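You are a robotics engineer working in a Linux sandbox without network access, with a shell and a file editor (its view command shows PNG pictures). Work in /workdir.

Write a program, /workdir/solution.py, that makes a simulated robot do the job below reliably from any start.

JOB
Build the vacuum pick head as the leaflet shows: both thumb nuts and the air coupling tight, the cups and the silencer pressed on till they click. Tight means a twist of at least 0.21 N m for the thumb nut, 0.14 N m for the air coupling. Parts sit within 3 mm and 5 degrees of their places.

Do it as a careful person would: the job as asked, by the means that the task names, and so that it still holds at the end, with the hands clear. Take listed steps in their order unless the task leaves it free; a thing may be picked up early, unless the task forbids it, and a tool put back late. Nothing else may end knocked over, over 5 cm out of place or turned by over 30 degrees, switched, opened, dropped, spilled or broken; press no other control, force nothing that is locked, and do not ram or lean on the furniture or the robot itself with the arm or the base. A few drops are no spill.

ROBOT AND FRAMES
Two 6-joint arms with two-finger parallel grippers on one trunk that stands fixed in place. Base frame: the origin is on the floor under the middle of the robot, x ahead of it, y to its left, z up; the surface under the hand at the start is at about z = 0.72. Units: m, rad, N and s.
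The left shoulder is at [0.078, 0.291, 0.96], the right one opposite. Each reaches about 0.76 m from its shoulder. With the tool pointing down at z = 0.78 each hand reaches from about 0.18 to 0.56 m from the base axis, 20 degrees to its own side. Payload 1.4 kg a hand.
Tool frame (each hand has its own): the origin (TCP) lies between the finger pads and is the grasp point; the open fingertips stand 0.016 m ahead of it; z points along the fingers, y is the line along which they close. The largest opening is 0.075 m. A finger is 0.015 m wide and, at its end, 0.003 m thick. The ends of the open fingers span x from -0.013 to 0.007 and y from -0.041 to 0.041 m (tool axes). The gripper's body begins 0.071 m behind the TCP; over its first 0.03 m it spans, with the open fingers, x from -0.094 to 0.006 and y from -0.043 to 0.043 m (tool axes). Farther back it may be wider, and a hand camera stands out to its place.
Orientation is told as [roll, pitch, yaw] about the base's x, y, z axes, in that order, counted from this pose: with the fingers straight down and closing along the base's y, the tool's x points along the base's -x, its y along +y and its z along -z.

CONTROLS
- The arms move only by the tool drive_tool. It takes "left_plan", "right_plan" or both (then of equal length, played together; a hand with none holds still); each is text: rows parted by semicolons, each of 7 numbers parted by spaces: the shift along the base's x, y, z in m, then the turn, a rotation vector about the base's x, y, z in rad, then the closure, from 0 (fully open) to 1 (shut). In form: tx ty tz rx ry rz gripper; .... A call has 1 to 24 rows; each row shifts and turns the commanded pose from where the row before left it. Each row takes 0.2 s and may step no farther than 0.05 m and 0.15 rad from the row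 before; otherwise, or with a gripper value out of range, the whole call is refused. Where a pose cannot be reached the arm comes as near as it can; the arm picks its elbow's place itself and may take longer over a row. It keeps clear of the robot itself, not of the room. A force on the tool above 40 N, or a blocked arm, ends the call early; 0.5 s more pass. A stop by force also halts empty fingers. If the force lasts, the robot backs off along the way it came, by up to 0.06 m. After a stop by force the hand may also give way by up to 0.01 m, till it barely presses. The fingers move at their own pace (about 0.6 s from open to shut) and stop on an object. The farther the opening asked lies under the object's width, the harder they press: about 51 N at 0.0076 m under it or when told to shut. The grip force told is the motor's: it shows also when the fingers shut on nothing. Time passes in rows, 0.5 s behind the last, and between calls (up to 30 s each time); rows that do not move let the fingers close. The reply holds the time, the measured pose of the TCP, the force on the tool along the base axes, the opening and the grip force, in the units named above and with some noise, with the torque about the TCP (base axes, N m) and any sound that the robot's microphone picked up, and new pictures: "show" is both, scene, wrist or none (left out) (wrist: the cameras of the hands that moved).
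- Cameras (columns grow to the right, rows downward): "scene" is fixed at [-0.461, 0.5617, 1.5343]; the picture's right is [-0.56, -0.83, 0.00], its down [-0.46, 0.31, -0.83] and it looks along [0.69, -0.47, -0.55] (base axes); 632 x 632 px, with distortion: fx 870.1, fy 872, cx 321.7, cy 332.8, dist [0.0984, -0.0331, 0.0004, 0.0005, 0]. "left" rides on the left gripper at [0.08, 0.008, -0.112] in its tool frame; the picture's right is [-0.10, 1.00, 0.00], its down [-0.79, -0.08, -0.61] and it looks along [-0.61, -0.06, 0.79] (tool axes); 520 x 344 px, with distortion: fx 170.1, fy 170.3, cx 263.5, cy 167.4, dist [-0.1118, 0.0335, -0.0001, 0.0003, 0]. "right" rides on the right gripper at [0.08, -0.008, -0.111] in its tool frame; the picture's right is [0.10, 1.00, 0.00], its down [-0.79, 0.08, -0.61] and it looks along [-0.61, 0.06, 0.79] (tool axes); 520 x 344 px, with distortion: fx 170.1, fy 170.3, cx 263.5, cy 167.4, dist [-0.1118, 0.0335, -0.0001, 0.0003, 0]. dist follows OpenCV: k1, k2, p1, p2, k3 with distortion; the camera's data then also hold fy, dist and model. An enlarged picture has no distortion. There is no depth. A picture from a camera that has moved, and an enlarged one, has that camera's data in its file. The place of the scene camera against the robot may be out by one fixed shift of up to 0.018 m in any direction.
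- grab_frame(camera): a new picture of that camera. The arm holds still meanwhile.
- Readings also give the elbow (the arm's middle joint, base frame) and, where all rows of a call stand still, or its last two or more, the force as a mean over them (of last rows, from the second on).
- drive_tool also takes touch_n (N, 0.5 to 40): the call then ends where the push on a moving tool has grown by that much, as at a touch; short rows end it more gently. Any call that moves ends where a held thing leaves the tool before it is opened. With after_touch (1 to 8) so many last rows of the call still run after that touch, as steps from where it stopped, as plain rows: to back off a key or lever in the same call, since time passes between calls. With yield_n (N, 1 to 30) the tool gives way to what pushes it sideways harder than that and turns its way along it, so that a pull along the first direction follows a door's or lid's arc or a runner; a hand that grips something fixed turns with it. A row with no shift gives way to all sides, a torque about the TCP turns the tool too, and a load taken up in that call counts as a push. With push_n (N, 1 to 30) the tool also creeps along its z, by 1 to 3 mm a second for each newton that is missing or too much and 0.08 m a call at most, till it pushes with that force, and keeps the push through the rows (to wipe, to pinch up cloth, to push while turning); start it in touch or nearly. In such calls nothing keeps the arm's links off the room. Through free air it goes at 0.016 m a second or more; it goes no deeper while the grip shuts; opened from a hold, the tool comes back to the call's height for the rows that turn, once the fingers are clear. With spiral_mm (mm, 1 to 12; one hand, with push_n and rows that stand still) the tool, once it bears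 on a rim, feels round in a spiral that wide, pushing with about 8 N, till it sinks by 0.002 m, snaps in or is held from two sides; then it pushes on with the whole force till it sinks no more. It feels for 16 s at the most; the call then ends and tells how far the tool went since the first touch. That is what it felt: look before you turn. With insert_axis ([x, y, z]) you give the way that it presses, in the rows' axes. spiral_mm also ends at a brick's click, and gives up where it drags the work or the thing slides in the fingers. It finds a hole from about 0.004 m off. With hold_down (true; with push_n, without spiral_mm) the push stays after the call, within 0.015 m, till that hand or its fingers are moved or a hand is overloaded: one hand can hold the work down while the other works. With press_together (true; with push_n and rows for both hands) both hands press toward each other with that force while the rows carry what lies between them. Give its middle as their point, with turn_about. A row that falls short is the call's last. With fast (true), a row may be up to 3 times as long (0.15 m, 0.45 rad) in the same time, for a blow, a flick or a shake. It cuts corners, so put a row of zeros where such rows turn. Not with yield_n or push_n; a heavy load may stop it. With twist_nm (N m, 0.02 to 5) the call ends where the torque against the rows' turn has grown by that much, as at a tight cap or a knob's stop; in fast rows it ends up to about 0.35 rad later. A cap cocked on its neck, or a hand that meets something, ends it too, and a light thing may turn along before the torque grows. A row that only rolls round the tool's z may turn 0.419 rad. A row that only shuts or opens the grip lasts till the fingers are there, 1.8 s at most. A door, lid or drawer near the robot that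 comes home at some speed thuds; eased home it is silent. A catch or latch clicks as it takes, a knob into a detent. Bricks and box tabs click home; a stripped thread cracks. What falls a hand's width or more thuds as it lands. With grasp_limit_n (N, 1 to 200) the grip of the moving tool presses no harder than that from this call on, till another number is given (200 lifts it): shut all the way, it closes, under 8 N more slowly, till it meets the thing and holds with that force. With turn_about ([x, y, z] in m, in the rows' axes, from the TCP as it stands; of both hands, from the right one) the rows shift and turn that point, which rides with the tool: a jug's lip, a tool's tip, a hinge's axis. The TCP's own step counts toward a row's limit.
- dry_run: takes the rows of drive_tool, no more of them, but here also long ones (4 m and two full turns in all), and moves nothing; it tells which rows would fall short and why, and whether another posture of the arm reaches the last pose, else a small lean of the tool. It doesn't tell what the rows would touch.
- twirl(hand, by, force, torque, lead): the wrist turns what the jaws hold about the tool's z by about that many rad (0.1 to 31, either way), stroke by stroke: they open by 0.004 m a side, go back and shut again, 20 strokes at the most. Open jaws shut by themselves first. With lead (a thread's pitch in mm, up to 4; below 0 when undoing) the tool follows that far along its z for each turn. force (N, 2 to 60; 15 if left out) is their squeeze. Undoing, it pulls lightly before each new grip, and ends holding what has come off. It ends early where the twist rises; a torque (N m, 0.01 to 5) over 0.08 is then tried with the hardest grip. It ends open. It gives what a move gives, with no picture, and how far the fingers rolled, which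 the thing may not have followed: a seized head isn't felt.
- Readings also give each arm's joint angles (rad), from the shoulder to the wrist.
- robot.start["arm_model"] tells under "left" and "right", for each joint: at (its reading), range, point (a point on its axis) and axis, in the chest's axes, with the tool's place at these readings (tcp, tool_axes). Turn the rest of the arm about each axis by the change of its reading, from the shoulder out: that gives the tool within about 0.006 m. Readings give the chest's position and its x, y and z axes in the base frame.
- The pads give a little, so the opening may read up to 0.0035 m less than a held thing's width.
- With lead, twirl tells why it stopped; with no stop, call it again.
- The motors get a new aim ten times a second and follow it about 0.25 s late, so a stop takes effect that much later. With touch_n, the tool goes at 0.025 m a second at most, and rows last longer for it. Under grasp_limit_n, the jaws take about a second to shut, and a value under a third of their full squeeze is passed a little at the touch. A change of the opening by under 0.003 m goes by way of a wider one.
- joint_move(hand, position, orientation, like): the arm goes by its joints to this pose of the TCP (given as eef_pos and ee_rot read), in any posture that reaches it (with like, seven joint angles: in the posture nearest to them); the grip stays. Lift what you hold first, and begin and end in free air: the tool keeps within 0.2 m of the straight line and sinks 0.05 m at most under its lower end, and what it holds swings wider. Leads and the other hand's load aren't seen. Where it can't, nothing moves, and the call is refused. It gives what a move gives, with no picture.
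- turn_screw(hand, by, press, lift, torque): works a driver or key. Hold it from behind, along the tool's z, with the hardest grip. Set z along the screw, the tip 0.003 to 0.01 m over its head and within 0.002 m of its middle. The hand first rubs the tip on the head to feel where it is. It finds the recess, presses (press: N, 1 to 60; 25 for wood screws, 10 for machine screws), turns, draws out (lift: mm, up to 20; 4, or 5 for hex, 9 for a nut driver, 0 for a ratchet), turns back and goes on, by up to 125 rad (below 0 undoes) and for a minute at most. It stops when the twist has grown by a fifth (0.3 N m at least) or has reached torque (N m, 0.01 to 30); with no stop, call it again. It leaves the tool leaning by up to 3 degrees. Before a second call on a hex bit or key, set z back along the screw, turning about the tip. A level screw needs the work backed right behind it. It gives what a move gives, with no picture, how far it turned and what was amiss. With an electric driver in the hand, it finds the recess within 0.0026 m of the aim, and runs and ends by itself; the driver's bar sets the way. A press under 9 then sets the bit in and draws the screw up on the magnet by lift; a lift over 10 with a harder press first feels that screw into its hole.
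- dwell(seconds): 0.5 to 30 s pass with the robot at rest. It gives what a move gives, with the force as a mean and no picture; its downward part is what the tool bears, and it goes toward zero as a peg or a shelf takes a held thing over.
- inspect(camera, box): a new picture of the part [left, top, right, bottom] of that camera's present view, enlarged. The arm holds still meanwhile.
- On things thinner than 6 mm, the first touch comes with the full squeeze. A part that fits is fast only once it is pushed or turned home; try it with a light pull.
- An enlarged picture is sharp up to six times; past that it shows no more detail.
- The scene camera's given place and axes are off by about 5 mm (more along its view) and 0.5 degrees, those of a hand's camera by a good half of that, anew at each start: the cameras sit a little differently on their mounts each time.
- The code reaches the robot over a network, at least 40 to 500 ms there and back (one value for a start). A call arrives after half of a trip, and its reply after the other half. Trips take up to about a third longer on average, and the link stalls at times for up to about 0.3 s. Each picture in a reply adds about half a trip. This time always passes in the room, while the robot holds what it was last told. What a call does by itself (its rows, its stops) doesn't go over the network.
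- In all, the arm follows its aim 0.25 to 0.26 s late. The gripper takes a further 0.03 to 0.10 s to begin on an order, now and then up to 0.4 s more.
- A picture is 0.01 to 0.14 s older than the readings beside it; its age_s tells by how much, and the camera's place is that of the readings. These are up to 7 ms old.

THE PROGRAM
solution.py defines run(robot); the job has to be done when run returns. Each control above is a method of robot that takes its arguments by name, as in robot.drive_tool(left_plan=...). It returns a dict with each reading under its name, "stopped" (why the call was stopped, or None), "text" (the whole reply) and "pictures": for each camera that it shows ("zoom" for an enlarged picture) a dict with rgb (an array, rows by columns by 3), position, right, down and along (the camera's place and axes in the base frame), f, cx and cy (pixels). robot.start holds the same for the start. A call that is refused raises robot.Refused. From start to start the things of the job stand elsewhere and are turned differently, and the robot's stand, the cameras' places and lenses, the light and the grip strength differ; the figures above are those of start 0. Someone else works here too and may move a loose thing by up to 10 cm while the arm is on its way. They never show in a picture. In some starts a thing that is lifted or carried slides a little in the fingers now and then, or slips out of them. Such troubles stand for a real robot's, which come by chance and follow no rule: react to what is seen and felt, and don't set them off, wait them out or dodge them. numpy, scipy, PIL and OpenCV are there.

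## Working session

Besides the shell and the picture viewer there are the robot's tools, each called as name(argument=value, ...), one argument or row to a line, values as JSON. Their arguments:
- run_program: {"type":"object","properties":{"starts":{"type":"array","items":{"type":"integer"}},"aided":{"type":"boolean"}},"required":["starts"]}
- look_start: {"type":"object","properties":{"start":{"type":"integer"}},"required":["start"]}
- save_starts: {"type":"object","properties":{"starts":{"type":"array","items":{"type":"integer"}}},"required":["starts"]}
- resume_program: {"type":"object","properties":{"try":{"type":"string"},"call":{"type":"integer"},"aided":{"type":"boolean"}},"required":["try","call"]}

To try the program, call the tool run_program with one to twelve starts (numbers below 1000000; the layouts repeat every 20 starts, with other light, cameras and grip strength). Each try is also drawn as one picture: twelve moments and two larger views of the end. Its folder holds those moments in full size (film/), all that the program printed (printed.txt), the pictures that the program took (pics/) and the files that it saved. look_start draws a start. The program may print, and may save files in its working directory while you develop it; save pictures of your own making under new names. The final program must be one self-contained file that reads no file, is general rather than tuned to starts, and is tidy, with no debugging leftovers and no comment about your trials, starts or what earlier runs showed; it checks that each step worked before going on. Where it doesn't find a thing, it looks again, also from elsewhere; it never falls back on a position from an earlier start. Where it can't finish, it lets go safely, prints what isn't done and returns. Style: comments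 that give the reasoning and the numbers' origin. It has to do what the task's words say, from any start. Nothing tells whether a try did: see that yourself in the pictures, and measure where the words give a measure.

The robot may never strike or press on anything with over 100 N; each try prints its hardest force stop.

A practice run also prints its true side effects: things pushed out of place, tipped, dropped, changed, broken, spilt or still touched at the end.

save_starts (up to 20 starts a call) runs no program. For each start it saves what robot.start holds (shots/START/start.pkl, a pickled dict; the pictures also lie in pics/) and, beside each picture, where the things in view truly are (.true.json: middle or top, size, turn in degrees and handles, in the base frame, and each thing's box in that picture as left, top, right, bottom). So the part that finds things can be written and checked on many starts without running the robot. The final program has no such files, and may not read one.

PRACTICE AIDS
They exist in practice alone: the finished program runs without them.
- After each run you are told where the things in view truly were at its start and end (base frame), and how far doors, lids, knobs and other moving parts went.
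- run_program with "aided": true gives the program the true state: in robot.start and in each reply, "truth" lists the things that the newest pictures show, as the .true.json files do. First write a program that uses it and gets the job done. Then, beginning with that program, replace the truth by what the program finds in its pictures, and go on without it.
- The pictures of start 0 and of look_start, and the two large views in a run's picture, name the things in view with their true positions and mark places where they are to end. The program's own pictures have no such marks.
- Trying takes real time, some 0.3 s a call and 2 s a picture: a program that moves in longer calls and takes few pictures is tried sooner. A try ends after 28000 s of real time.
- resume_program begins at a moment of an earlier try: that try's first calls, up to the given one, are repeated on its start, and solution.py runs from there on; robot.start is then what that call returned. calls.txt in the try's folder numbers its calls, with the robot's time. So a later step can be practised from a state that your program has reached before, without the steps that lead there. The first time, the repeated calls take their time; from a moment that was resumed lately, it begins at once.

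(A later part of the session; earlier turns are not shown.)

```bash
cd /workdir && ls && ls src dev && wc -l src/* dev/*.py && cat build.py && cat src/p00* 2>/dev/null; cat src/p10_geometry.py src/p20_arm.py
```

```text
build.py
dev
mont.py
pics
runs
shots
solution.py
src
start0
view
dev:
a1.py
a3.py
a4.py
a5.py
a6.py
a7.py
a8.py
a9.py
base.py
common.py
dbg.py
e1.py
e10.py
e11.py
e12.py
e13.py
e14.py
e15.py
e16.py
e17.py
e18.py
e19.py
e2.py
e20.py
e21.py
e3.py
e4.py
e5.py
e6.py
e7.py
e8.py
e9.py
fit0.py
jsteps.py
load.py
plot.py
prof.py
src_v0
steps.py
sv.py
svt.py
tau.py
truth.py
vis0.py
vis1.py

src:
p10_geometry.py
p20_arm.py
p30_vision.py
p35_models.py
p40_eyes.py
p42_survey.py
p45_bench.py
   111 src/p10_geometry.py
   297 src/p20_arm.py
   174 src/p30_vision.py
   170 src/p35_models.py
   147 src/p40_eyes.py
   135 src/p42_survey.py
   181 src/p45_bench.py
     3 dev/a1.py
    24 dev/a3.py
    17 dev/a4.py
    36 dev/a5.py
    20 dev/a6.py
    44 dev/a7.py
    15 dev/a8.py
    48 dev/a9.py
    58 dev/base.py
   211 dev/common.py
    37 dev/dbg.py
    23 dev/e1.py
    28 dev/e10.py
    24 dev/e11.py
    21 dev/e12.py
    23 dev/e13.py
    34 dev/e14.py
    20 dev/e15.py
    12 dev/e16.py
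    15 dev/e17.py
    15 dev/e18.py
    17 dev/e19.py
    27 dev/e2.py
    29 dev/e20.py
    14 dev/e21.py
    27 dev/e3.py
     9 dev/e4.py
    25 dev/e5.py
    14 dev/e6.py
    13 dev/e7.py
    17 dev/e8.py
    18 dev/e9.py
    83 dev/fit0.py
    10 dev/jsteps.py
     8 dev/load.py
    12 dev/plot.py
    18 dev/prof.py
    11 dev/steps.py
    14 dev/sv.py
    23 dev/svt.py
    11 dev/tau.py
     9 dev/truth.py
    15 dev/vis0.py
    76 dev/vis1.py
  2443 total
"""build.py [extra files] : development build; build.py final : the tidy file"""
import sys,glob,re,base64,zlib
final=sys.argv[1:]==['final']
parts=[open(f).read().strip('\n') for f in sorted(glob.glob('/workdir/src/p*.py'))]
parts=[p for p in parts if p]
if not final: parts[1:1]=[open('/workdir/dev/dbg.py').read()];parts+=[open(f).read() if f.endswith('.py') else '_BLOB=%r'%base64.b64encode(zlib.compress(open(f,'rb').read())) for f in sys.argv[1:]]
s='\n\n\n'.join(parts)+'\n'
if final: s=''.join(l for l in s.splitlines(True) if '#DBG' not in l)
open('/workdir/solution.py','w').write(s);compile(s,'solution.py','exec');print(len(s.splitlines()),'lines')
import math

import cv2
import numpy as np
from scipy.ndimage import map_coordinates
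from scipy.spatial.transform import Rotation

MM = 0.001
DEG = math.pi / 180
UP = np.array([0.0, 0.0, 1.0])
DOWN = np.diag([-1.0, 1.0, -1.0])  # the tool's axes at roll = pitch = yaw = 0
inv = np.linalg.inv
norm = np.linalg.norm


# ---------------------------------------------------------------- poses (4 x 4 matrices)

def turn(vector):
    """Rotation matrix of a rotation vector."""
    return cv2.Rodrigues(np.asarray(vector, float))[0]


def turn_of(matrix):
    """Rotation vector of a rotation matrix."""
    return Rotation.from_matrix(matrix).as_rotvec()


def squared(axes):
    """The rotation matrix nearest to axes that were told with few digits."""
    return Rotation.from_matrix(axes).as_matrix()


def pose(place=(0, 0, 0), axes=None):
    result = np.eye(4)
    result[:3, 3] = place
    if axes is not None:
        result[:3, :3] = axes
    return result


def flat_pose(x, y, z, yaw):
    return pose((x, y, z), turn(UP * yaw))


def axis_pose(place, axis):
    """A frame whose z lies along the axis."""
    across = np.cross(UP, axis)
    return pose(place, turn(unit(across) * math.atan2(norm(across), axis[2])))


def nudge(frame, step):
    """The frame after a step (shift, turn) along and about its own axes."""
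    return frame @ pose(step[:3], turn(step[3:]))


def step_between(first, second):
    """The step for which nudge(first, step) is second."""
    change = inv(first) @ second
    return np.r_[change[:3, 3], turn_of(change[:3, :3])]


def gap(first, second):
    """The shift and turn from one pose to another, in the base's axes."""
    return np.r_[second[:3, 3] - first[:3, 3], turn_of(second[:3, :3] @ first[:3, :3].T)]


def shifted(frame, shift):
    """The frame moved along the base's axes."""
    return pose(frame[:3, 3] + shift, frame[:3, :3])


def carry(frame, points):
    return np.asarray(points) @ frame[:3, :3].T + frame[:3, 3]


def unit(vectors):
    return vectors / np.maximum(norm(vectors, axis=-1, keepdims=True), 1e-12)


def wrap(angle):
    return (angle + math.pi) % (2 * math.pi) - math.pi


def heading(vector):
    return math.atan2(vector[1], vector[0])


def toward(yaw):
    return np.array([math.cos(yaw), math.sin(yaw), 0.0])


def leaning(yaw, lean):
    """Axes with a level y, leant so that their lower end points toward yaw."""
    return turn(UP * yaw) @ turn((0, -lean, 0))


def tool_axes(yaw, lean):
    return leaning(yaw, lean) @ DOWN


def spread(shift, angle):
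    """Covariance of a step, from standard deviations in mm and degrees (one or three each)."""
    return np.diag(np.r_[np.ones(3) * shift * MM, np.ones(3) * angle * DEG] ** 2)


def spread_about(frame, pivot, shift, angle):
    """The same for a frame that is in doubt along and about the axes of another frame."""
    local = inv(frame) @ pivot
    axes, place = local[:3, :3], local[:3, 3]
    effect = np.block([[axes, np.cross(place, axes.T).T], [np.zeros((3, 3)), axes]])
    return effect @ spread(shift, angle) @ effect.T
# ---------------------------------------------------------------- the arms

TABLE = 0.72  # the frame that all estimates share is tied to the table at this height
JOINTS = [0, 1, 3, 4, 5, 6]  # the third of the seven readings belongs to no real joint
FULL_OPENING = 75 * MM
TRAVEL_HEIGHT = 0.875  # a held stem then passes 2 cm over the finished head

# How the true joints differ from the motors' readings, fitted to pictures of the manifold.
SAG = np.array([0, -2.6, 0.1, -6.5, -7.4, 0]) * DEG  # per metre of the hand's lever about the joint
HAND_WEIGHT_AT = np.array([-44, 0, -130]) * MM
BACKLASH = np.array([2.3, 0, 0, 0, 1.4, 0.65]) * 1e-3  # rad to either side
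BACKLASH_TRAVEL = 0.003  # rad that the motor goes from the middle of the play to its end
STIFFNESS = np.array([80, 80, 80, 10, 10, 10])  # N m per rad that a command leads its joint


class Trouble(Exception):
    """A step that could not be done."""


class Missing(Trouble):
    """A thing is not where it was thought to be."""


class Linkage:
    """Kinematics of one arm, as its motors read it."""

    def __init__(self, start, side):
        model = start["arm_model"][side]
        chest = np.array(start["chest position"])
        self.zero = np.array(model["at"])[JOINTS]
        self.points = np.array(model["point"])[JOINTS] + chest
        self.axes = unit(np.array(model["axis"])[JOINTS])
        self.low, self.high = np.array(model["range"])[JOINTS].T
        self.tool = pose(chest + model["tcp"], squared(np.transpose(model["tool_axes"])))
        self.foot = self.points[0]
        self.mirror = -np.sign(self.axes[0, 2])  # the right arm counts its swivels the other way

    def forward(self, joints):
        """The tool's pose, and the Jacobian of its shift and turn in base axes."""
        frame = np.eye(4)
        axes, points = np.empty((6, 3)), np.empty((6, 3))
        for i, angle in enumerate(joints - self.zero):
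            axes[i], points[i] = frame[:3, :3] @ self.axes[i], carry(frame, self.points[i])
            spin = turn(self.axes[i] * angle)
            frame = frame @ pose(self.points[i] - spin @ self.points[i], spin)
        frame = frame @ self.tool
        return frame, np.vstack([np.cross(axes, frame[:3, 3] - points).T, axes.T])

    def inverse(self, target, joints=None):
        """The joint angles for a pose with the elbow up, or None if it is out of reach."""
        if joints is None:
            bearing = heading(target[:3, 3] - 0.2 * target[:3, 2] - self.foot)
            roll = wrap(heading(target[:3, 1]) - 90 * DEG - bearing)
            joints = np.array([-self.mirror * bearing, 0.7, 1.4, 0.8, 1.57, self.mirror * roll])
        joints = joints.copy()
        for _ in range(20):
            frame, jacobian = self.forward(joints)
            miss = gap(frame, target)
            if np.abs(miss).max() < 1e-6:
                return joints
            change = jacobian.T @ np.linalg.solve(jacobian @ jacobian.T + 1e-6 * np.eye(6), miss)
            joints += change * min(1, 0.4 / np.abs(change).max())
            joints[2] = max(joints[2], 0.3)  # the elbow is straight at 0.24 rad
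        return None

    def slack(self, joints):
        """How far (rad) the posture is from a joint's stop or from a stretched elbow."""
        return min((joints - self.low).min(), (self.high - joints).min(), (joints[2] - 0.45) / 2)


class Belief:
    """A Kalman filter over what is unknown about both arms and the manifold's place.

    Each arm has 15 numbers: six joint offsets, the shift of its foot, and a small rest of the
    tool's pose that is forgotten as the arm moves. The last three are the manifold's x, y and yaw.
    """

    ARM = np.r_[np.array([1.5, 0.4, 0.6, 2, 3.5, 3]) * DEG, np.array([8, 4, 3]) * MM, [0.5 * MM] * 3, [0.15 * DEG] * 3]
    MANIFOLD = slice(30, 33)

    def __init__(self):
        self.mean = np.zeros(33)
        self.mean[[1, 16]] = -1.1 * DEG  # the shoulder always hangs that much beside its reading
        self.cov = np.diag(np.r_[self.ARM, self.ARM, 1, 1, 1] ** 2)

    def fade(self, part, keep, deviations):
        """Keeps that share of some numbers and makes up the rest with fresh doubt."""
        self.mean[part] *= keep
        self.cov[part] *= keep
        self.cov[:, part] *= keep
        self.cov[part, part] += np.diag(np.square(deviations)) * (1 - keep ** 2)

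    def update(self, effect, expected, step, information):
        """Takes in a fitted pose: effect maps the state to it, expected was its covariance before."""
        shared = self.cov @ effect.T
        self.mean += shared @ np.linalg.solve(expected, step)
        self.cov -= shared @ information @ np.linalg.solve(np.eye(6) + expected @ information, shared.T)
        self.cov = (self.cov + self.cov.T) / 2

    @property
    def manifold(self):
        x, y, yaw = self.mean[self.MANIFOLD]
        return flat_pose(x, y, TABLE + MANIFOLD_HEIGHT, yaw)

    def place_manifold(self, frame, shift, angle):
        """Starts afresh on the manifold's place, with that doubt in mm and degrees."""
        self.fade(self.MANIFOLD, 0, [shift * MM, shift * MM, angle * DEG])
        self.mean[self.MANIFOLD] = frame[0, 3], frame[1, 3], heading(frame[:3, 0])


class Arm:
    """Moves one hand by its true pose, which is the reading corrected by the belief."""

    def __init__(self, robot, side, belief):
        self.robot, self.side, self.belief = robot, side, belief
        self.sign = 1 if side == "left" else -1
        self.part = slice(0, 15) if side == "left" else slice(15, 30)
        self.linkage = Linkage(robot.start, side)
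        self.joints = np.array(robot.start[side + "_joint angles"])[JOINTS]
        self.play = np.zeros(6)  # where each joint is in its backlash, -1 to 1
        self.lead = np.zeros(6)  # by how much the command leads each joint
        self.told_opening = FULL_OPENING
        self.settled = True
        self.read(robot.start)
        self.command = self.joints.copy()

    def read(self, reply):
        value = lambda name: reply[f"{self.side}_{name}"]
        told = pose(value("eef_pos"), Rotation.from_euler("xyz", value("ee_rot")).as_matrix() @ DOWN)
        # The pose is told with more digits than the joint angles.
        rounded = np.array(value("joint angles"))[JOINTS]
        joints = self.linkage.inverse(told, rounded)
        joints = rounded if joints is None else joints
        moved = joints - self.joints
        self.joints = joints
        self.play = np.clip(self.play + moved / BACKLASH_TRAVEL, -1, 1)
        self.opening = value("gripper_width")
        self.force = np.array(reply.get(f"{self.side}_mean force", value("force")))  #DBG
        self.twist = value("moment")[2]
        way = np.abs(moved).sum()
        first = self.part.start
        self.belief.fade(slice(first + 9, first + 15), math.exp(-way / 0.6), Belief.ARM[9:])
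        self.belief.fade(slice(first, first + 6), 1 - 1e-4 * min(way, 1), Belief.ARM[:6])

    def true_pose(self, joints, errors=None, play=0):
        errors = self.belief.mean[self.part] if errors is None else errors
        frame, jacobian = self.linkage.forward(joints)
        lever = jacobian[2] + np.cross(jacobian[3:].T, frame[:3, :3] @ HAND_WEIGHT_AT)[:, 2]
        frame = self.linkage.forward(joints + errors[:6] + SAG * lever - BACKLASH * play)[0]
        return nudge(shifted(frame, errors[6:9]), errors[9:])

    @property
    def pose(self):
        return self.true_pose(self.joints, play=self.play)

    def joints_for(self, target, guess=None, play=0):
        """The readings at which the tool truly has this pose, or None."""
        joints = self.linkage.inverse(target, guess) if guess is None else guess
        for _ in range(3):
            if joints is None:
                return None
            joints = self.linkage.inverse(self.linkage.forward(joints)[0] @ inv(self.true_pose(joints, play=play)) @ target, joints)
        return joints

    def slack_at(self, target):
        joints = self.joints_for(target)
        return -math.inf if joints is None else self.linkage.slack(joints)

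    def reach(self, target, guess=None, play=0):
        joints = self.joints_for(target, guess, play)
        if joints is None or self.linkage.slack(joints) < -0.08:
            raise Trouble(f"the {self.side} hand cannot reach {target[:3, 3].round(3)}")
        return joints

    def nearby(self, target):
        """The readings for a pose so near that the backlash stays as it is."""
        return self.reach(target, self.joints, self.play)

    def bearing(self, point):
        return heading(point - self.linkage.foot)

    def distance(self, points):
        return norm((points - self.linkage.foot)[..., :2], axis=-1)

    def call(self, name, **arguments):
        reply = getattr(self.robot, name)(**arguments)
        LOG(self, name, arguments, reply)  #DBG
        return reply

    def play_rows(self, path, openings, **options):
        """Commands the joints along a path, one row to each posture and opening. Returns the replies' text."""
        frames = [self.linkage.forward(joints)[0] for joints in [self.command] + path]
        rows = [" ".join(f"{v:.6f}" for v in (*gap(a, b), 1 - opening / FULL_OPENING))
                for a, b, opening in zip(frames, frames[1:], openings)]
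        text = ""
        for first in range(0, len(rows), 24):
            reply = self.call("drive_tool", **{self.side + "_plan": ";".join(rows[first:first + 24])}, **options)
            self.command, self.told_opening = path[:first + 24][-1], openings[:first + 24][-1]
            self.read(reply)
            self.settled = False
            text += reply["text"]
            if reply["stopped"] or "out of reach" in reply["text"]:
                self.command = self.joints.copy()  # the robot goes on from where it has got to
                if reply["stopped"] or first + 24 < len(rows):
                    raise Trouble(f"the {self.side} hand was stopped: {reply['stopped'] or 'out of reach'}")
        return text

    def drive(self, path, opening=None, still=0, **options):
        """Goes through the postures in rows of allowed length, and then stands for so many rows."""
        corners = [self.command] + list(path)
        path = [joints for a, b in zip(corners, corners[1:]) for joints in self.between(a, b, 0.048)]
        path += corners[-1:] * still
        return self.play_rows(path, [self.told_opening if opening is None else opening] * len(path), **options)

    def between(self, first, last, stride):
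        """Postures from one to another whose rows keep within the stride and the limit on turns."""
        count = 1
        while True:
            path = np.linspace(first, last, count + 1)
            frames = [self.linkage.forward(joints)[0] for joints in path]
            steps = np.array([gap(a, b) for a, b in zip(frames, frames[1:])])
            excess = max(norm(steps[:, :3], axis=1).max() / stride, norm(steps[:, 3:], axis=1).max() / 0.135)
            if excess <= 1:
                return list(path[1:])
            count = max(count + 1, int(count * excess))

    def route(self, targets, stride):
        """Postures along straight lines through true poses; the joints share out the turning."""
        path, joints, place = [], self.joints, self.pose[:3, 3]
        for target in targets:
            leg = self.between(joints, self.reach(target), stride)
            for count, posture in enumerate(leg, 1):
                frame = self.true_pose(posture)
                frame[:3, 3] = place + (target[:3, 3] - place) * count / len(leg)
                straight = self.joints_for(frame, posture)
                if straight is not None and self.linkage.slack(straight) > 0:
                    posture = straight
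                path += self.between(joints, posture, stride * 1.1)
                joints = posture
            place = target[:3, 3]
        return path

    def move(self, *targets, stride=0.04, **options):
        """Goes through the poses; the arm comes to rest some millimetres off the last."""
        path = np.array(self.route(targets, stride))
        path += (self.command - self.joints) * np.linspace(1, 0, len(path) + 1)[1:, None]
        self.drive(path, **options)
        self.lead = 0.7 * (self.command - self.joints)

    def correct(self, target, stride=0.01, **options):
        """A short step to the pose, with the command leading by what the joints have trailed so far.

        Every move ends with a fresh scatter of about 0.6 mm, so the lead is a running mean.
        """
        self.drive(self.between(self.command, self.nearby(target) + self.lead, stride), **options)
        self.lead += 0.45 * (self.command - self.joints - self.lead)

    def effort(self, force, point, torque=(0, 0, 0)):
        """The lead of the joints' commands with which the hand puts that force on a point."""
        frame, jacobian = self.linkage.forward(self.joints)
        return jacobian.T @ np.r_[force, torque + np.cross(point - self.pose[:3, 3], force)] / STIFFNESS

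    def relax(self):
        """Takes the command back to where the arm is, so that it no longer presses."""
        self.lead = np.zeros(6)
        self.drive(self.between(self.command, self.joints, 0.025))

    def grip(self, opening, **options):
        self.drive([], opening=opening, still=2, **options)

    def eased(self, target):
        """The pose, leant outward as far as it takes to reach it."""
        across = np.cross(toward(self.bearing(target[:3, 3])), UP)
        for lean in np.arange(0, 40, 3) * DEG:
            leant = pose(target[:3, 3], turn(across * lean) @ target[:3, :3])
            if self.slack_at(leant) > 0.03:
                return leant
        return target

    def travel(self, target, **options):
        """Goes up, across and down to a pose."""
        height = max(TRAVEL_HEIGHT, target[2, 3])
        corners = [self.eased(shifted(end, UP * (min(height, end[2, 3] + 0.13) - end[2, 3])))
                   for end in (self.pose, target) if end[2, 3] < height - 0.01]
        self.move(*corners, target, **options)

    def park(self):
        """Gets out of the other arm's way, high over the near corner of the table."""
        home = pose((0.22, 0.4 * self.sign, 0.95), DOWN)
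        if norm(gap(self.pose, home)[:3]) > 0.05:
            self.travel(home)

    def settle(self):
        """Lets the arm come to rest, so that the readings fit the next picture."""
        if not self.settled:
            self.read(self.call("dwell", seconds=0.5))
            self.settled = True
```

```bash
cd /workdir && cat src/p30_vision.py
```

```text
# ---------------------------------------------------------------- pictures and edge fitting

# Colours are divided by the table's, which takes out the light and the camera's cast. Each
# channel below is then zero on the table and high on one kind of thing.
LIGHT, METAL, BRASS, RED, BLUE = range(5)
CHANNELS = np.array([[1 / 3, 1 / 3, 1 / 3], [-1, 0, 1], [0, 1, -1], [1, -4 / 3, 1 / 3], [-4 / 3, 0, 1]], np.float32)


def camera_pose(picture):
    return pose(picture["position"], squared(np.c_[picture["right"], picture["down"], picture["along"]]))


def table_tint(rgb):
    """The table's colour: the median of all that is beige in a wide view."""
    colours = rgb.reshape(-1, 3) + 1.0
    red, green, blue = colours.T
    beige = (red > 70) & (red < 250) & (blue > 0.55 * red) & (blue < 0.86 * red) & (green > 0.75 * red) & (green > blue)
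    return np.median(colours[beige], axis=0)


class Shot:
    """An enlarged picture. Its mask marks what hides the things that are looked for."""

    def __init__(self, picture, tint, camera):
        self.rgb, self.camera = picture["rgb"], camera
        self.focal, self.centre = picture["f"], np.array([picture["cx"], picture["cy"]])
        image = self.rgb.astype(np.float32) / np.float32(tint)
        self.channels = np.moveaxis(cv2.GaussianBlur(image, (0, 0), 0.7) @ CHANNELS.T, 2, 0)
        self.mask = np.zeros(self.rgb.shape[:2], np.uint8)

    def pixels(self, points):
        """Where points of the camera's frame show."""
        return points[..., :2] / np.maximum(points[..., 2:], 0.01) * self.focal + self.centre

    def cover(self, mask, points, margin=3):
        """Marks the convex hull of points of the camera's frame."""
        points = points[points[:, 2] > 0.02]
        if len(points) > 2:
            hull = cv2.convexHull(self.pixels(points).round().astype(np.int32))
            cv2.fillConvexPoly(mask, hull, 1)
            cv2.polylines(mask, [hull], True, 1, 2 * margin)

    def sample(self, channel, pixels):
        """A channel's values at pixels; not a number outside the picture."""
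        channel = np.broadcast_to(channel, pixels.shape[:-1])
        return map_coordinates(self.channels, [channel, pixels[..., 1], pixels[..., 0]], order=1, cval=np.nan)


def edge_points(points, tangents, outward, channel, rise):
    """Rows that describe edges: rise is 1 where the channel rises outward, -1 where it falls, else 0."""
    count = len(points)
    return np.c_[points, np.broadcast_to(tangents, (count, 3)), np.broadcast_to(outward, (count, 3)),
                 np.broadcast_to(channel, count), np.broadcast_to(rise, count)]


NO_EDGES = np.zeros((0, 11))


def circle_edges(centre, radius, channel, rise, count=24):
    """A level circle, given in mm."""
    angles = np.arange(count) * 2 * math.pi / count
    outward = np.c_[np.cos(angles), np.sin(angles), np.zeros(count)]
    return edge_points((centre + radius * outward) * MM, np.cross(UP, outward), outward, channel, rise)


def line_edges(first, last, outward, channel, rise, pitch=3):
    """A straight edge, given in mm."""
    first, last = np.array(first, float), np.array(last, float)
    count = max(1, int(norm(last - first) / pitch))
    share = (np.arange(count)[:, None] + 0.5) / count
    return edge_points((first + share * (last - first)) * MM, unit(last - first), outward, channel, rise)


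def moved_edges(frame, edges):
    axes = frame[:3, :3].T
    return np.c_[carry(frame, edges[:, :3]), edges[:, 3:6] @ axes, edges[:, 6:9] @ axes, edges[:, 9:]]


def unmasked(shot, frame, edges, mask):
    """The edges that lie in the picture and are not hidden."""
    pixels = shot.pixels(carry(frame, edges[:, :3]))
    return edges[map_coordinates(mask, pixels[:, ::-1].T, order=0, cval=1) == 0]


def edge_normals(shot, frame, edges):
    """The edges' pixels, and their outward normals in the picture."""
    seen = moved_edges(frame, edges)
    pixels = shot.pixels(seen[:, :3])
    along = unit(shot.pixels(seen[:, :3] + 1e-4 * seen[:, 3:6]) - pixels)
    normals = np.c_[along[:, 1], -along[:, 0]]
    outward = shot.pixels(seen[:, :3] + 1e-4 * seen[:, 6:9]) - pixels
    return pixels, normals * np.where((outward * normals).sum(axis=1) < 0, -1, 1)[:, None]


def nearest_steps(shot, edges, pixels, normals, reach):
    """Along each normal, the offset of the best step within reach, and whether there is one."""
    offsets = np.arange(-reach - 1.5, reach + 1.6, 0.5)
    values = shot.sample(edges[:, 9:10], pixels[:, None] + offsets[:, None] * normals[:, None])
    slopes = np.nan_to_num(values[:, 2:] - values[:, :-2])
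    slopes = np.where(edges[:, 10:] == 0, np.abs(slopes), slopes * edges[:, 10:])
    before, here, after = slopes[:, :-2], slopes[:, 1:-1], slopes[:, 2:]
    offsets = offsets[2:-2]
    peaks = np.where((here >= before) & (here >= after), here, 0)
    best = np.arange(len(edges)), (peaks / (1 + (offsets / reach) ** 2)).argmax(axis=1)
    between = 0.25 * (before[best] - after[best]) / np.minimum(before[best] - 2 * here[best] + after[best], -1e-6)
    return offsets[best[1]] + np.clip(between, -0.5, 0.5), peaks[best] > 0.012  # the grain stays below that


class Fit:
    """The pose (in the camera's frame) at which a model's edges lie on the picture's.

    model(frame) gives the edges that show at that pose. The search along the edges' normals
    narrows through the reaches (pixels), and the guess with its covariance counts as a prior.
    """

    def __init__(self, shot, guess, cov, model, reaches, start=None):
        self.frame = guess if start is None else start
        self.information, self.hits, self.share = np.zeros((6, 6)), 0, 0.0
        prior = inv(cov)
        for reach in reaches:
            edges = model(self.frame)
            if len(edges) < 8:
                return
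            pixels, normals = edge_normals(shot, self.frame, edges)
            offsets, found = nearest_steps(shot, edges, pixels, normals, reach)
            targets = pixels + normals * offsets[:, None]
            for _ in range(3):
                points = carry(self.frame, edges[:, :3])
                pixels = shot.pixels(points)
                misses = ((targets - pixels) * normals).sum(axis=1)
                by_shift = np.c_[normals * shot.focal, -((pixels - shot.centre) * normals).sum(axis=1)]
                by_shift = by_shift / np.maximum(points[:, 2:], 0.01) @ self.frame[:3, :3]
                jacobian = np.c_[by_shift, np.cross(edges[:, :3], by_shift)]
                weights = found / (1 + (2.5 * misses / reach) ** 2) ** 2
                information = jacobian.T @ (jacobian * weights[:, None])
                pull = jacobian.T @ (weights * misses) - prior @ step_between(guess, self.frame)
                self.frame = nudge(self.frame, np.linalg.solve(information + prior, pull))
        self.edges, self.good = edges, found & (np.abs(misses) < 1.2)
        self.information, self.hits, self.share = information, int(self.good.sum()), self.good.mean()
        self.cov = inv(information + prior)
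        self.pixels = pixels  #DBG


def search_plane(shot, plane, edges, span, yaws, cell):
    """The level pose, near that of the plane, where a flat model's edges agree best with the picture.

    The picture is redrawn as seen from straight above, so that a shift is a plain correlation.
    Returns the mean agreement (up to 1) and the pose in the camera's frame.
    """
    half = int(norm(edges[:, :2], axis=1).max() / cell) + 2
    grid = np.arange(-half - int(span / cell), half + int(span / cell) + 1) * cell
    x, y = np.meshgrid(grid, grid)
    source = shot.pixels(carry(plane, np.stack([x, y, 0 * x], axis=-1))).astype(np.float32)
    redraw = lambda image: cv2.remap(image, source, None, cv2.INTER_LINEAR)
    valid = cv2.erode(redraw(1 - shot.mask), np.ones((5, 5)))
    slopes = {}
    for channel in np.unique(edges[:, 9]).astype(int):
        above = cv2.GaussianBlur(redraw(shot.channels[channel]), (0, 0), 1.3)
        slope = np.dstack([cv2.Sobel(above, -1, 1, 0), cv2.Sobel(above, -1, 0, 1)]) / 8
        strong = 0.04 if channel == LIGHT else 0.02  # slopes beyond this count all the same
        slopes[channel] = slope * (valid / (norm(slope, axis=2) + strong))[..., None]
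    best = -1, None
    for yaw in yaws:
        turned = moved_edges(flat_pose(0, 0, 0, yaw), edges)
        columns, rows = (turned[:, :2] / cell).round().astype(int).T + half
        agreement = 0
        for channel, slope in slopes.items():
            template = np.zeros((2 * half + 1, 2 * half + 1, 2), np.float32)
            np.add.at(template, (rows, columns), turned[:, 6:8] * turned[:, 10:] * (turned[:, 9:10] == channel))
            agreement += cv2.matchTemplate(slope.astype(np.float32), template, cv2.TM_CCORR)
        _, value, _, (column, row) = cv2.minMaxLoc(agreement)
        if value / len(edges) > best[0]:
            best = value / len(edges), plane @ flat_pose(grid[column + half], grid[row + half], 0, yaw)
    return best
```

```bash
cd /workdir && cat src/p35_models.py src/p40_eyes.py
```

```text
# ---------------------------------------------------------------- the things, measured in pictures (mm)

class Turned:
    """A turned part. Its frame stands in the middle of its lower end, with z along its axis.

    profile: (z, radius, channel) from the bottom up; the channel belongs to the stretch below.
    rings: (z, radius, channel, rise) of circles that show from above.
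    paint: (z, radius, colour) of spots on the side that faces the eye; the first has its main colour.
    The fingers take it above grip_from when it stands, and at its waist when it lies. Let go at a
    tilt of up to sway (degrees, two thirds of the angle at which it would topple), it rights itself.
    """

    def __init__(self, name, profile, rings, paint, grip_radius, grip_from, waist, sway=0):
        self.name, self.paint = name, paint
        self.heights, self.radii = np.array([row[:2] for row in profile], float).T * MM
        self.channels = [row[2] for row in profile]
        self.length, self.radius = self.heights[-1], self.radii.max()
        self.grip_radius, self.grip_from, self.waist = grip_radius * MM, grip_from * MM, waist * MM
        self.sway = sway * DEG
        self.rings = np.vstack([NO_EDGES] + [circle_edges((0, 0, z), r, *look, count=int(8 + 5 * r))
                                             for z, r, *look in rings])
        angles = np.arange(12) * math.pi / 6
        self.hull = np.array([(r * math.cos(a), r * math.sin(a), z)
                              for z, r in zip(self.heights, self.radii) for a in angles])

    def blocked(self, points, eye, both_ways):
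        """Whether the lines of sight through these points pass through the part."""
        lengths = np.arange(-40 if both_ways else 1, 40, 0.7) * MM
        line = points[:, None] + lengths[:, None] * unit(eye - points)[:, None]
        room = np.interp(line[..., 2], self.heights, self.radii, left=0, right=0)
        return (np.hypot(line[..., 0], line[..., 1]) < room - 0.15 * MM).any(axis=1)

    def edges(self, eye):
        """The outline and the rings, as seen from a point of the part's own frame."""
        corners = np.c_[np.r_[0, self.radii, 0], np.r_[self.heights[0], self.heights, self.length]]
        runs = np.diff(corners, axis=0)
        faces = unit(np.c_[runs[:, 1], -runs[:, 0]])  # outward normals, as (radial, axial)
        channels = self.channels + self.channels[-1:]
        rows = []
        for i, ((radial, axial), run) in enumerate(zip(faces, runs)):
            # A face turns away from the eye along two lines.
            if radial > 0.05:
                count = max(1, int(norm(run) / MM))
                r, z = (corners[i] + run * (np.arange(count)[:, None] + 0.5) / count).T
                cosine = (r - axial * (eye[2] - z) / radial) / max(norm(eye[:2]), 1e-6)
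                r, z, cosine = (v[np.abs(cosine) < 1] for v in (r, z, cosine))
                for side in (-1, 1):
                    angles = heading(eye) + side * np.arccos(cosine)
                    out = np.c_[np.cos(angles), np.sin(angles), 0 * angles]
                    rows.append((out * r[:, None] + UP * z[:, None], out * radial + UP * axial, channels[i]))
            # A rim is an outline where just one of its two faces is seen.
            if i and runs[i - 1, 0] * run[1] > runs[i - 1, 1] * run[0]:
                r, z = corners[i]
                angles = np.arange(0, 2 * math.pi, MM / r)
                out = np.c_[np.cos(angles), np.sin(angles), 0 * angles]
                points = out * r + UP * z
                below, above = (out * a + UP * b for a, b in faces[i - 1:i + 1])
                facing = [((eye - points) * normal).sum(axis=1, keepdims=True) for normal in (below, above)]
                rim = (facing[0] * facing[1] < 0)[:, 0]
                outward = unit(below * np.abs(facing[1]) + above * np.abs(facing[0]))
                rows.append((points[rim], outward[rim], channels[i if radial > 0.05 else i - 1]))
        outline = np.vstack([NO_EDGES] + [
            edge_points(points, unit(np.cross(outward, eye - points)), outward, channel, 0 if channel == LIGHT else -1)
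            for points, outward, channel in rows if channel is not None])
        rings = self.rings[self.rings[:, 2] < eye[2]]
        return np.vstack([outline[~self.blocked(outline[:, :3], eye, True)],
                          rings[~self.blocked(rings[:, :3] + 0.2 * MM * UP, eye, False)]])


STEM = Turned("stem", [(0, 4.4, BRASS), (1.5, 5.9, BRASS), (4.5, 5.9, BRASS), (12, 5.9, None), (20, 5.9, BRASS),
                       (20, 9, BRASS), (24, 9, BRASS), (24, 5.8, BRASS), (44.6, 5.8, BRASS), (46, 4.3, BRASS),
                       (46, 3.3, BRASS), (50, 3.3, BRASS), (50, 3.65, BRASS), (52.7, 3.65, BRASS), (54, 2.5, BRASS)],
              [(54, 1.5, LIGHT, 1)],
              [(32, 5.8, BRASS), (17, 5.9, BRASS), (23, 9, BRASS), (41, 5.8, BRASS), (51, 3, BRASS)],
              grip_radius=5.5, grip_from=26.5, waist=36)
CUP = Turned("cup", [(0, 7.4, BLUE), (10, 7.4, BLUE), (11, 6.2, BLUE), (13.5, 8.8, BLUE), (16, 6.2, BLUE),
                     (18.5, 8.8, BLUE), (21, 6.2, BLUE), (24, 10, BLUE)],
             [(20.5, 2, BLUE, 1)], [(12, 7.4, BLUE), (3, 7.4, BLUE), (22, 8, BLUE), (23, -8, BLUE)],
             grip_radius=9, grip_from=7, waist=15, sway=20)
NUT = Turned("nut", [(0, 9.3, None), (4, 9.3, None), (4, 13.7, None), (14.2, 13.7, None), (15, 13.2, None)],
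             [(15, 4.4, LIGHT, 0), (15, 13.2, LIGHT, 0)], [(15, 9, METAL), (15, -9, METAL)],
             grip_radius=14, grip_from=4, waist=9.5, sway=30)
COUPLING = Turned("coupling", [(0, 6, None), (8, 6, None), (8, 12.8, LIGHT), (21, 12.8, LIGHT), (22, 12, None),
                               (22, 8.6, None), (23, 8.6, None), (33.5, 8.6, BLUE), (34.5, 8.6, None), (34.5, 6, None),
                               (36.2, 6, None), (36.2, 9, BLUE), (40, 9, BLUE)],
                  [(40, 4, BLUE, 0)], [(33, 8.6, BLUE), (26, 8.6, BLUE), (40, -7, BLUE), (22, 11, METAL)],
                  grip_radius=13, grip_from=11, waist=34, sway=10)
SILENCER = Turned("silencer", [(0, 3, None), (1, 3.9, None), (12, 3.9, None), (12, 8.5, LIGHT), (17, 8.5, LIGHT),
                               (17, 8, None), (46.3, 8, LIGHT), (48, 6.5, LIGHT)],
                  [(17.2, 8, LIGHT, -1)], [(33, 8, METAL), (21, 8, METAL), (44, 8, METAL), (47, -5, METAL)],
                  grip_radius=8, grip_from=24, waist=36)

# The manifold's frame lies in the middle of its bar's top face, x along the bar, the block at -y.
MANIFOLD_HEIGHT = 34 * MM
HOLES = [-80, -48, -16, 16, 48, 80]
STUDS = [-126, 126]
AIR_IN, EXHAUST = (-32, -52), (32, -52)
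MANIFOLD_OUTLINE = [(142, 20), (-142, 20), (-142, -20), (-54, -20), (-54, -72), (54, -72), (54, -20), (142, -20)]


def outline_edges(corners, channel, rise):
    corners = [np.r_[corner, 0.0] for corner in corners]
    return np.vstack([line_edges(a, b, np.cross(unit(b - a), UP), channel, rise)
                      for a, b in zip(corners, corners[1:] + corners[:1])])


MANIFOLD_EDGES = np.vstack([circle_edges((x, 0, 0), 6.4, LIGHT, 1) for x in HOLES] + [
    circle_edges((*AIR_IN, 0), 6.4, LIGHT, 1), circle_edges((*EXHAUST, 0), 4.43, LIGHT, 1, 18),
    circle_edges((*AIR_IN, 0.2), 16.05, BLUE, -1, 32), circle_edges((*AIR_IN, 0.2), 13.86, BLUE, 1, 32),
    outline_edges(MANIFOLD_OUTLINE, METAL, -1)])

STUD = Turned("stud", [(0, 8, None), (4, 8, None), (4, 4, None), (24, 4, None)], [], [],
              grip_radius=4, grip_from=13.5, waist=19)


class Keeper:
    """The red plate. Its frame lies in the middle of its lower face, x along it."""

    name = "keeper"
    half_size = np.array([141, 15]) * MM
    length, radius = 8 * MM, 15 * MM  # its height and half its width
    grip_radius, grip_from, waist, sway = 15 * MM, 1 * MM, 4 * MM, 0
    hull = np.array([(x, y, z) for x in (-141, 141) for y in (-15, 15) for z in (0, 8)]) * MM
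    holes = np.vstack([circle_edges((x, 0, 8), 6.9 if x in HOLES else 4.9, RED, 1, 20) for x in HOLES + STUDS])

    def edges(self, eye):
        """The holes and the outline, which runs along the foot of those sides that face the eye."""
        corners = np.array([(141, 15, 0), (-141, 15, 0), (-141, -15, 0), (141, -15, 0)], float)
        rows = [self.holes]
        for a, b in zip(corners, np.roll(corners, -1, axis=0)):
            outward = np.cross(unit(b - a), UP)
            height = UP * (0 if (eye - a * MM) @ outward > 0 else 8)
            rows.append(line_edges(a + height, b + height, outward, RED, -1))
        return np.vstack(rows)


KEEPER = Keeper()

# A finger's outline as its camera sees it: x, the distance outward from the pad, and z of the tool.
FINGER = np.array([(-44, 2.1, -26), (-21, 0.3, -1.5), (-5.3, 0, 15.1), (5.7, 0.1, 15.4), (6.1, 2.7, 15.5),
                   (6, 5.5, 0.4), (5.9, 7.8, -12), (5.8, 18.8, -38.2)])
FINGER_ROOT = np.array([(6, 0, -70), (6, 36, -70), (-90, 0, -70), (-90, 30, -70)])


def finger_points(points, opening, side):
    """Points of one finger in the tool's frame, in mm."""
    return (points + (0, opening / MM / 2, 0)) * (1, side, 1)


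def finger_edges(opening):
    rows = []
    for side in (-1, 1):
        corners = finger_points(FINGER, opening, side)
        outward = [(0, -side, 0)] * 3 + [(0, 0, 1)] + [(0, side, 0)] * 3
        rows += [line_edges(a, b, out, LIGHT, 1, pitch=1) for a, b, out in zip(corners, corners[1:], outward)]
    return np.vstack(rows)


def hand_points(opening):
    """Points over the fingers, the gripper's body and the camera, in the tool's frame."""
    finger = []
    for z in np.r_[np.arange(15.5, -20, -3), np.arange(-24, -72, -8)]:
        thick = np.interp(-z, [-15.5, -0.4, 12, 38, 70], [3, 5.5, 7.8, 18.8, 36])
        far = np.interp(-z, [-15.5, 1.5, 70], [-5.3, -21, -90])
        for x in np.linspace(6, far, 6):
            finger += [(x, 0, z), (x, thick * np.interp(-x, [10, 60], [1, 0.6]), z)]
    fingers = [finger_points(np.array(finger), opening, side) for side in (-1, 1)]
    body = [(x, y, -71) for x in np.linspace(-94, 6, 6) for y in np.linspace(-50, 50, 6)]
    camera = [(x, y, z) for x, z in ((68, -118), (90, -102), (108, -124)) for y in (-24, -8, 8, 24)]
    return np.vstack(fingers + [body, camera]) * MM
# ---------------------------------------------------------------- looking

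class Thing:
    """A part with its frame: in the room if loose, on the manifold if fitted, on the tool if held."""

    def __init__(self, shape, frame):
        self.shape, self.frame = shape, frame

    @property
    def stands(self):
        return self.frame[2, 2] > 0.9

    @property
    def waist(self):
        return carry(self.frame, UP * self.shape.waist)


class Hand(Arm):
    """An arm with its camera."""

    def __init__(self, robot, side, belief):
        super().__init__(robot, side, belief)
        picture = robot.start["pictures"][side]
        self.lens = {key: picture[key] for key in ("f", "cx", "cy", "dist")}
        self.view = np.array(picture["rgb"].shape[1::-1])
        self.eye = inv(self.linkage.forward(self.joints)[0]) @ camera_pose(picture)
        self.tint = table_tint(picture["rgb"])
        self.held = None

    def box_round(self, points, smallest):
        """The part of the wide view that holds these points of the tool's frame."""
        lens = self.lens
        rays = carry(inv(self.eye), points)
        rays = rays[:, :2] / np.maximum(rays[:, 2:], 0.02)
        spot = np.minimum((rays ** 2).sum(axis=1, keepdims=True), 3)
        pixels = rays * (1 + lens["dist"][0] * spot + lens["dist"][1] * spot ** 2) * lens["f"] + (lens["cx"], lens["cy"])
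        whole = self.view
        pixels = np.clip(pixels, 0, whole)
        size = whole * np.clip((np.ptp(pixels, axis=0) / whole).max(), smallest, 1)
        corner = np.clip((pixels.min(axis=0) + pixels.max(axis=0) - size) / 2, 0, whole - size)
        return [int(v) for v in (*corner, *(corner + size))]

    def play_rows(self, path, openings, **options):
        try:
            return super().play_rows(path, openings, **options)
        finally:
            self.check_hold()

    def check_hold(self):
        if self.held and self.opening < self.held.shape.grip_radius:
            name, self.held = self.held.shape.name, None
            raise Missing(f"the {name} has slipped out of the {self.side} hand")

    def hold(self, shape, frame):
        """Notes a part's frame on the tool, turned about its own axis so that its y is the closing line."""
        spin = heading(frame[1, :2]) - math.pi / 2
        if shape is KEEPER:
            spin = math.pi * round(spin / math.pi)
        self.held = Thing(shape, frame @ flat_pose(0, 0, 0, spin))

    @property
    def load(self):
        """The held part's frame in the room."""
        return self.pose @ self.held.frame

    def holding(self, frame):
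        """The tool's pose that brings the held part to this frame."""
        return frame @ inv(self.held.frame)

    def picture(self, box):
        """That part of the view, enlarged, with the hand itself masked."""
        self.settle()
        self.check_hold()
        shot = Shot(self.call("inspect", camera=self.side, box=box)["pictures"]["zoom"], self.tint, self.camera)
        for side in (-1, 1):
            for corners in (np.vstack([FINGER[:7], FINGER_ROOT[[0, 2]]]), np.vstack([FINGER[6:], FINGER_ROOT])):
                shot.cover(shot.mask, carry(inv(self.eye), finger_points(corners, self.opening, side) * MM))
        body = [(x, y, z) for x in (-94, 8) for y in (-50, 50) for z in (-130, -64)]
        shot.cover(shot.mask, carry(inv(self.eye), np.array(body) * MM))
        return shot

    def look(self, points, margin=0.0, zoom=6):
        """A picture of these points of the room, enlarged as far as they and the zoom allow."""
        points = np.reshape(points, (-1, 1, 3)) + margin * np.vstack([np.eye(3), -np.eye(3)])
        return self.picture(self.box_round(carry(inv(self.pose), points.reshape(-1, 3)), 1 / zoom))

    def face(self, point, swing, tilt, distance):
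        """Brings the camera that far from a point, which then shows clear of the fingers. False if out of reach.

        swing turns the view away from the arm's own direction, tilt counts from the vertical.
        """
        yaw = self.bearing(point) + swing * DEG * self.sign
        for slant in np.arange(tilt, 62, 4) * DEG:
            axes = tool_axes(yaw, slant - 15 * DEG)
            target = pose(point + distance * leaning(yaw, slant)[:, 2] - axes @ self.eye[:3, 3], axes)
            if self.slack_at(target) > 0.03:
                self.travel(target, opening=None if self.held else FULL_OPENING)
                return True
        return False

    @property
    def camera(self):
        return self.pose @ self.eye

    def calibrate_eye(self):
        """Finds the camera's true place on the hand from the outline of the dark fingers.

        Of pictures from several stations the brightest is kept at each pixel, so that nothing
        dark behind the fingers remains.
        """
        box = self.box_round(np.array([(0, -34, 25), (0, 34, 25), (6, -34, -30), (6, 34, -30)]) * MM, 0.3)
        pictures = []
        for x, y, z, yaw, lean in ((0.27, 0.3, 0.97, -12, 0), (0.33, 0.22, 0.98, -29, 6), (0.39, 0.12, 0.99, -12, 20)):
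            station = pose((x, y * self.sign, z), tool_axes(yaw * DEG * self.sign, lean * DEG))
            self.move(station, opening=34 * MM, still=2)
            pictures.append(self.call("inspect", camera=self.side, box=box)["pictures"]["zoom"])
        brightest = np.max([picture["rgb"] for picture in pictures], axis=0)
        shot = Shot({**pictures[0], "rgb": brightest}, self.tint, self.camera)
        edges = finger_edges(self.opening)
        model = lambda frame: unmasked(shot, frame, edges, shot.mask)
        fit = Fit(shot, inv(self.eye), spread(3, 0.3), model, (24, 16, 10, 6, 4, 3, 2, 2))
        SHOW("eye", shot, [fit], step_between(inv(self.eye), fit.frame) * 1e3)  #DBG
        if fit.share < 0.5:
            raise Trouble(f"the {self.side} camera does not show its fingers")
        self.eye = inv(fit.frame)

    def sensitivity(self, thing):
        """How the pose of a thing in the camera's frame depends on the arm's unknowns."""
        errors = self.belief.mean[self.part]
        seen = inv(self.camera) @ thing
        effect = np.zeros((6, len(self.belief.mean)))
        for i, change in enumerate(np.eye(15) * 1e-5):
            camera = self.true_pose(self.joints, errors + change, self.play) @ self.eye
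            effect[:, self.part.start + i] = step_between(seen, inv(camera) @ thing) / 1e-5
        return effect

    def track_manifold(self, shot, model, reaches, start=None):
        """Fits the manifold in a picture; the result is for take_in."""
        manifold = self.belief.manifold
        effect = self.sensitivity(manifold)
        effect[:2, 30:32] = manifold[:2, :2].T
        effect[5, 32] = 1
        expected = effect @ self.belief.cov @ effect.T + spread(0.2, 0.1)
        guess = inv(self.camera) @ manifold
        fit = Fit(shot, guess, expected, model, reaches, start)
        fit.evidence = effect, expected, step_between(guess, fit.frame), fit.information
        return fit
```

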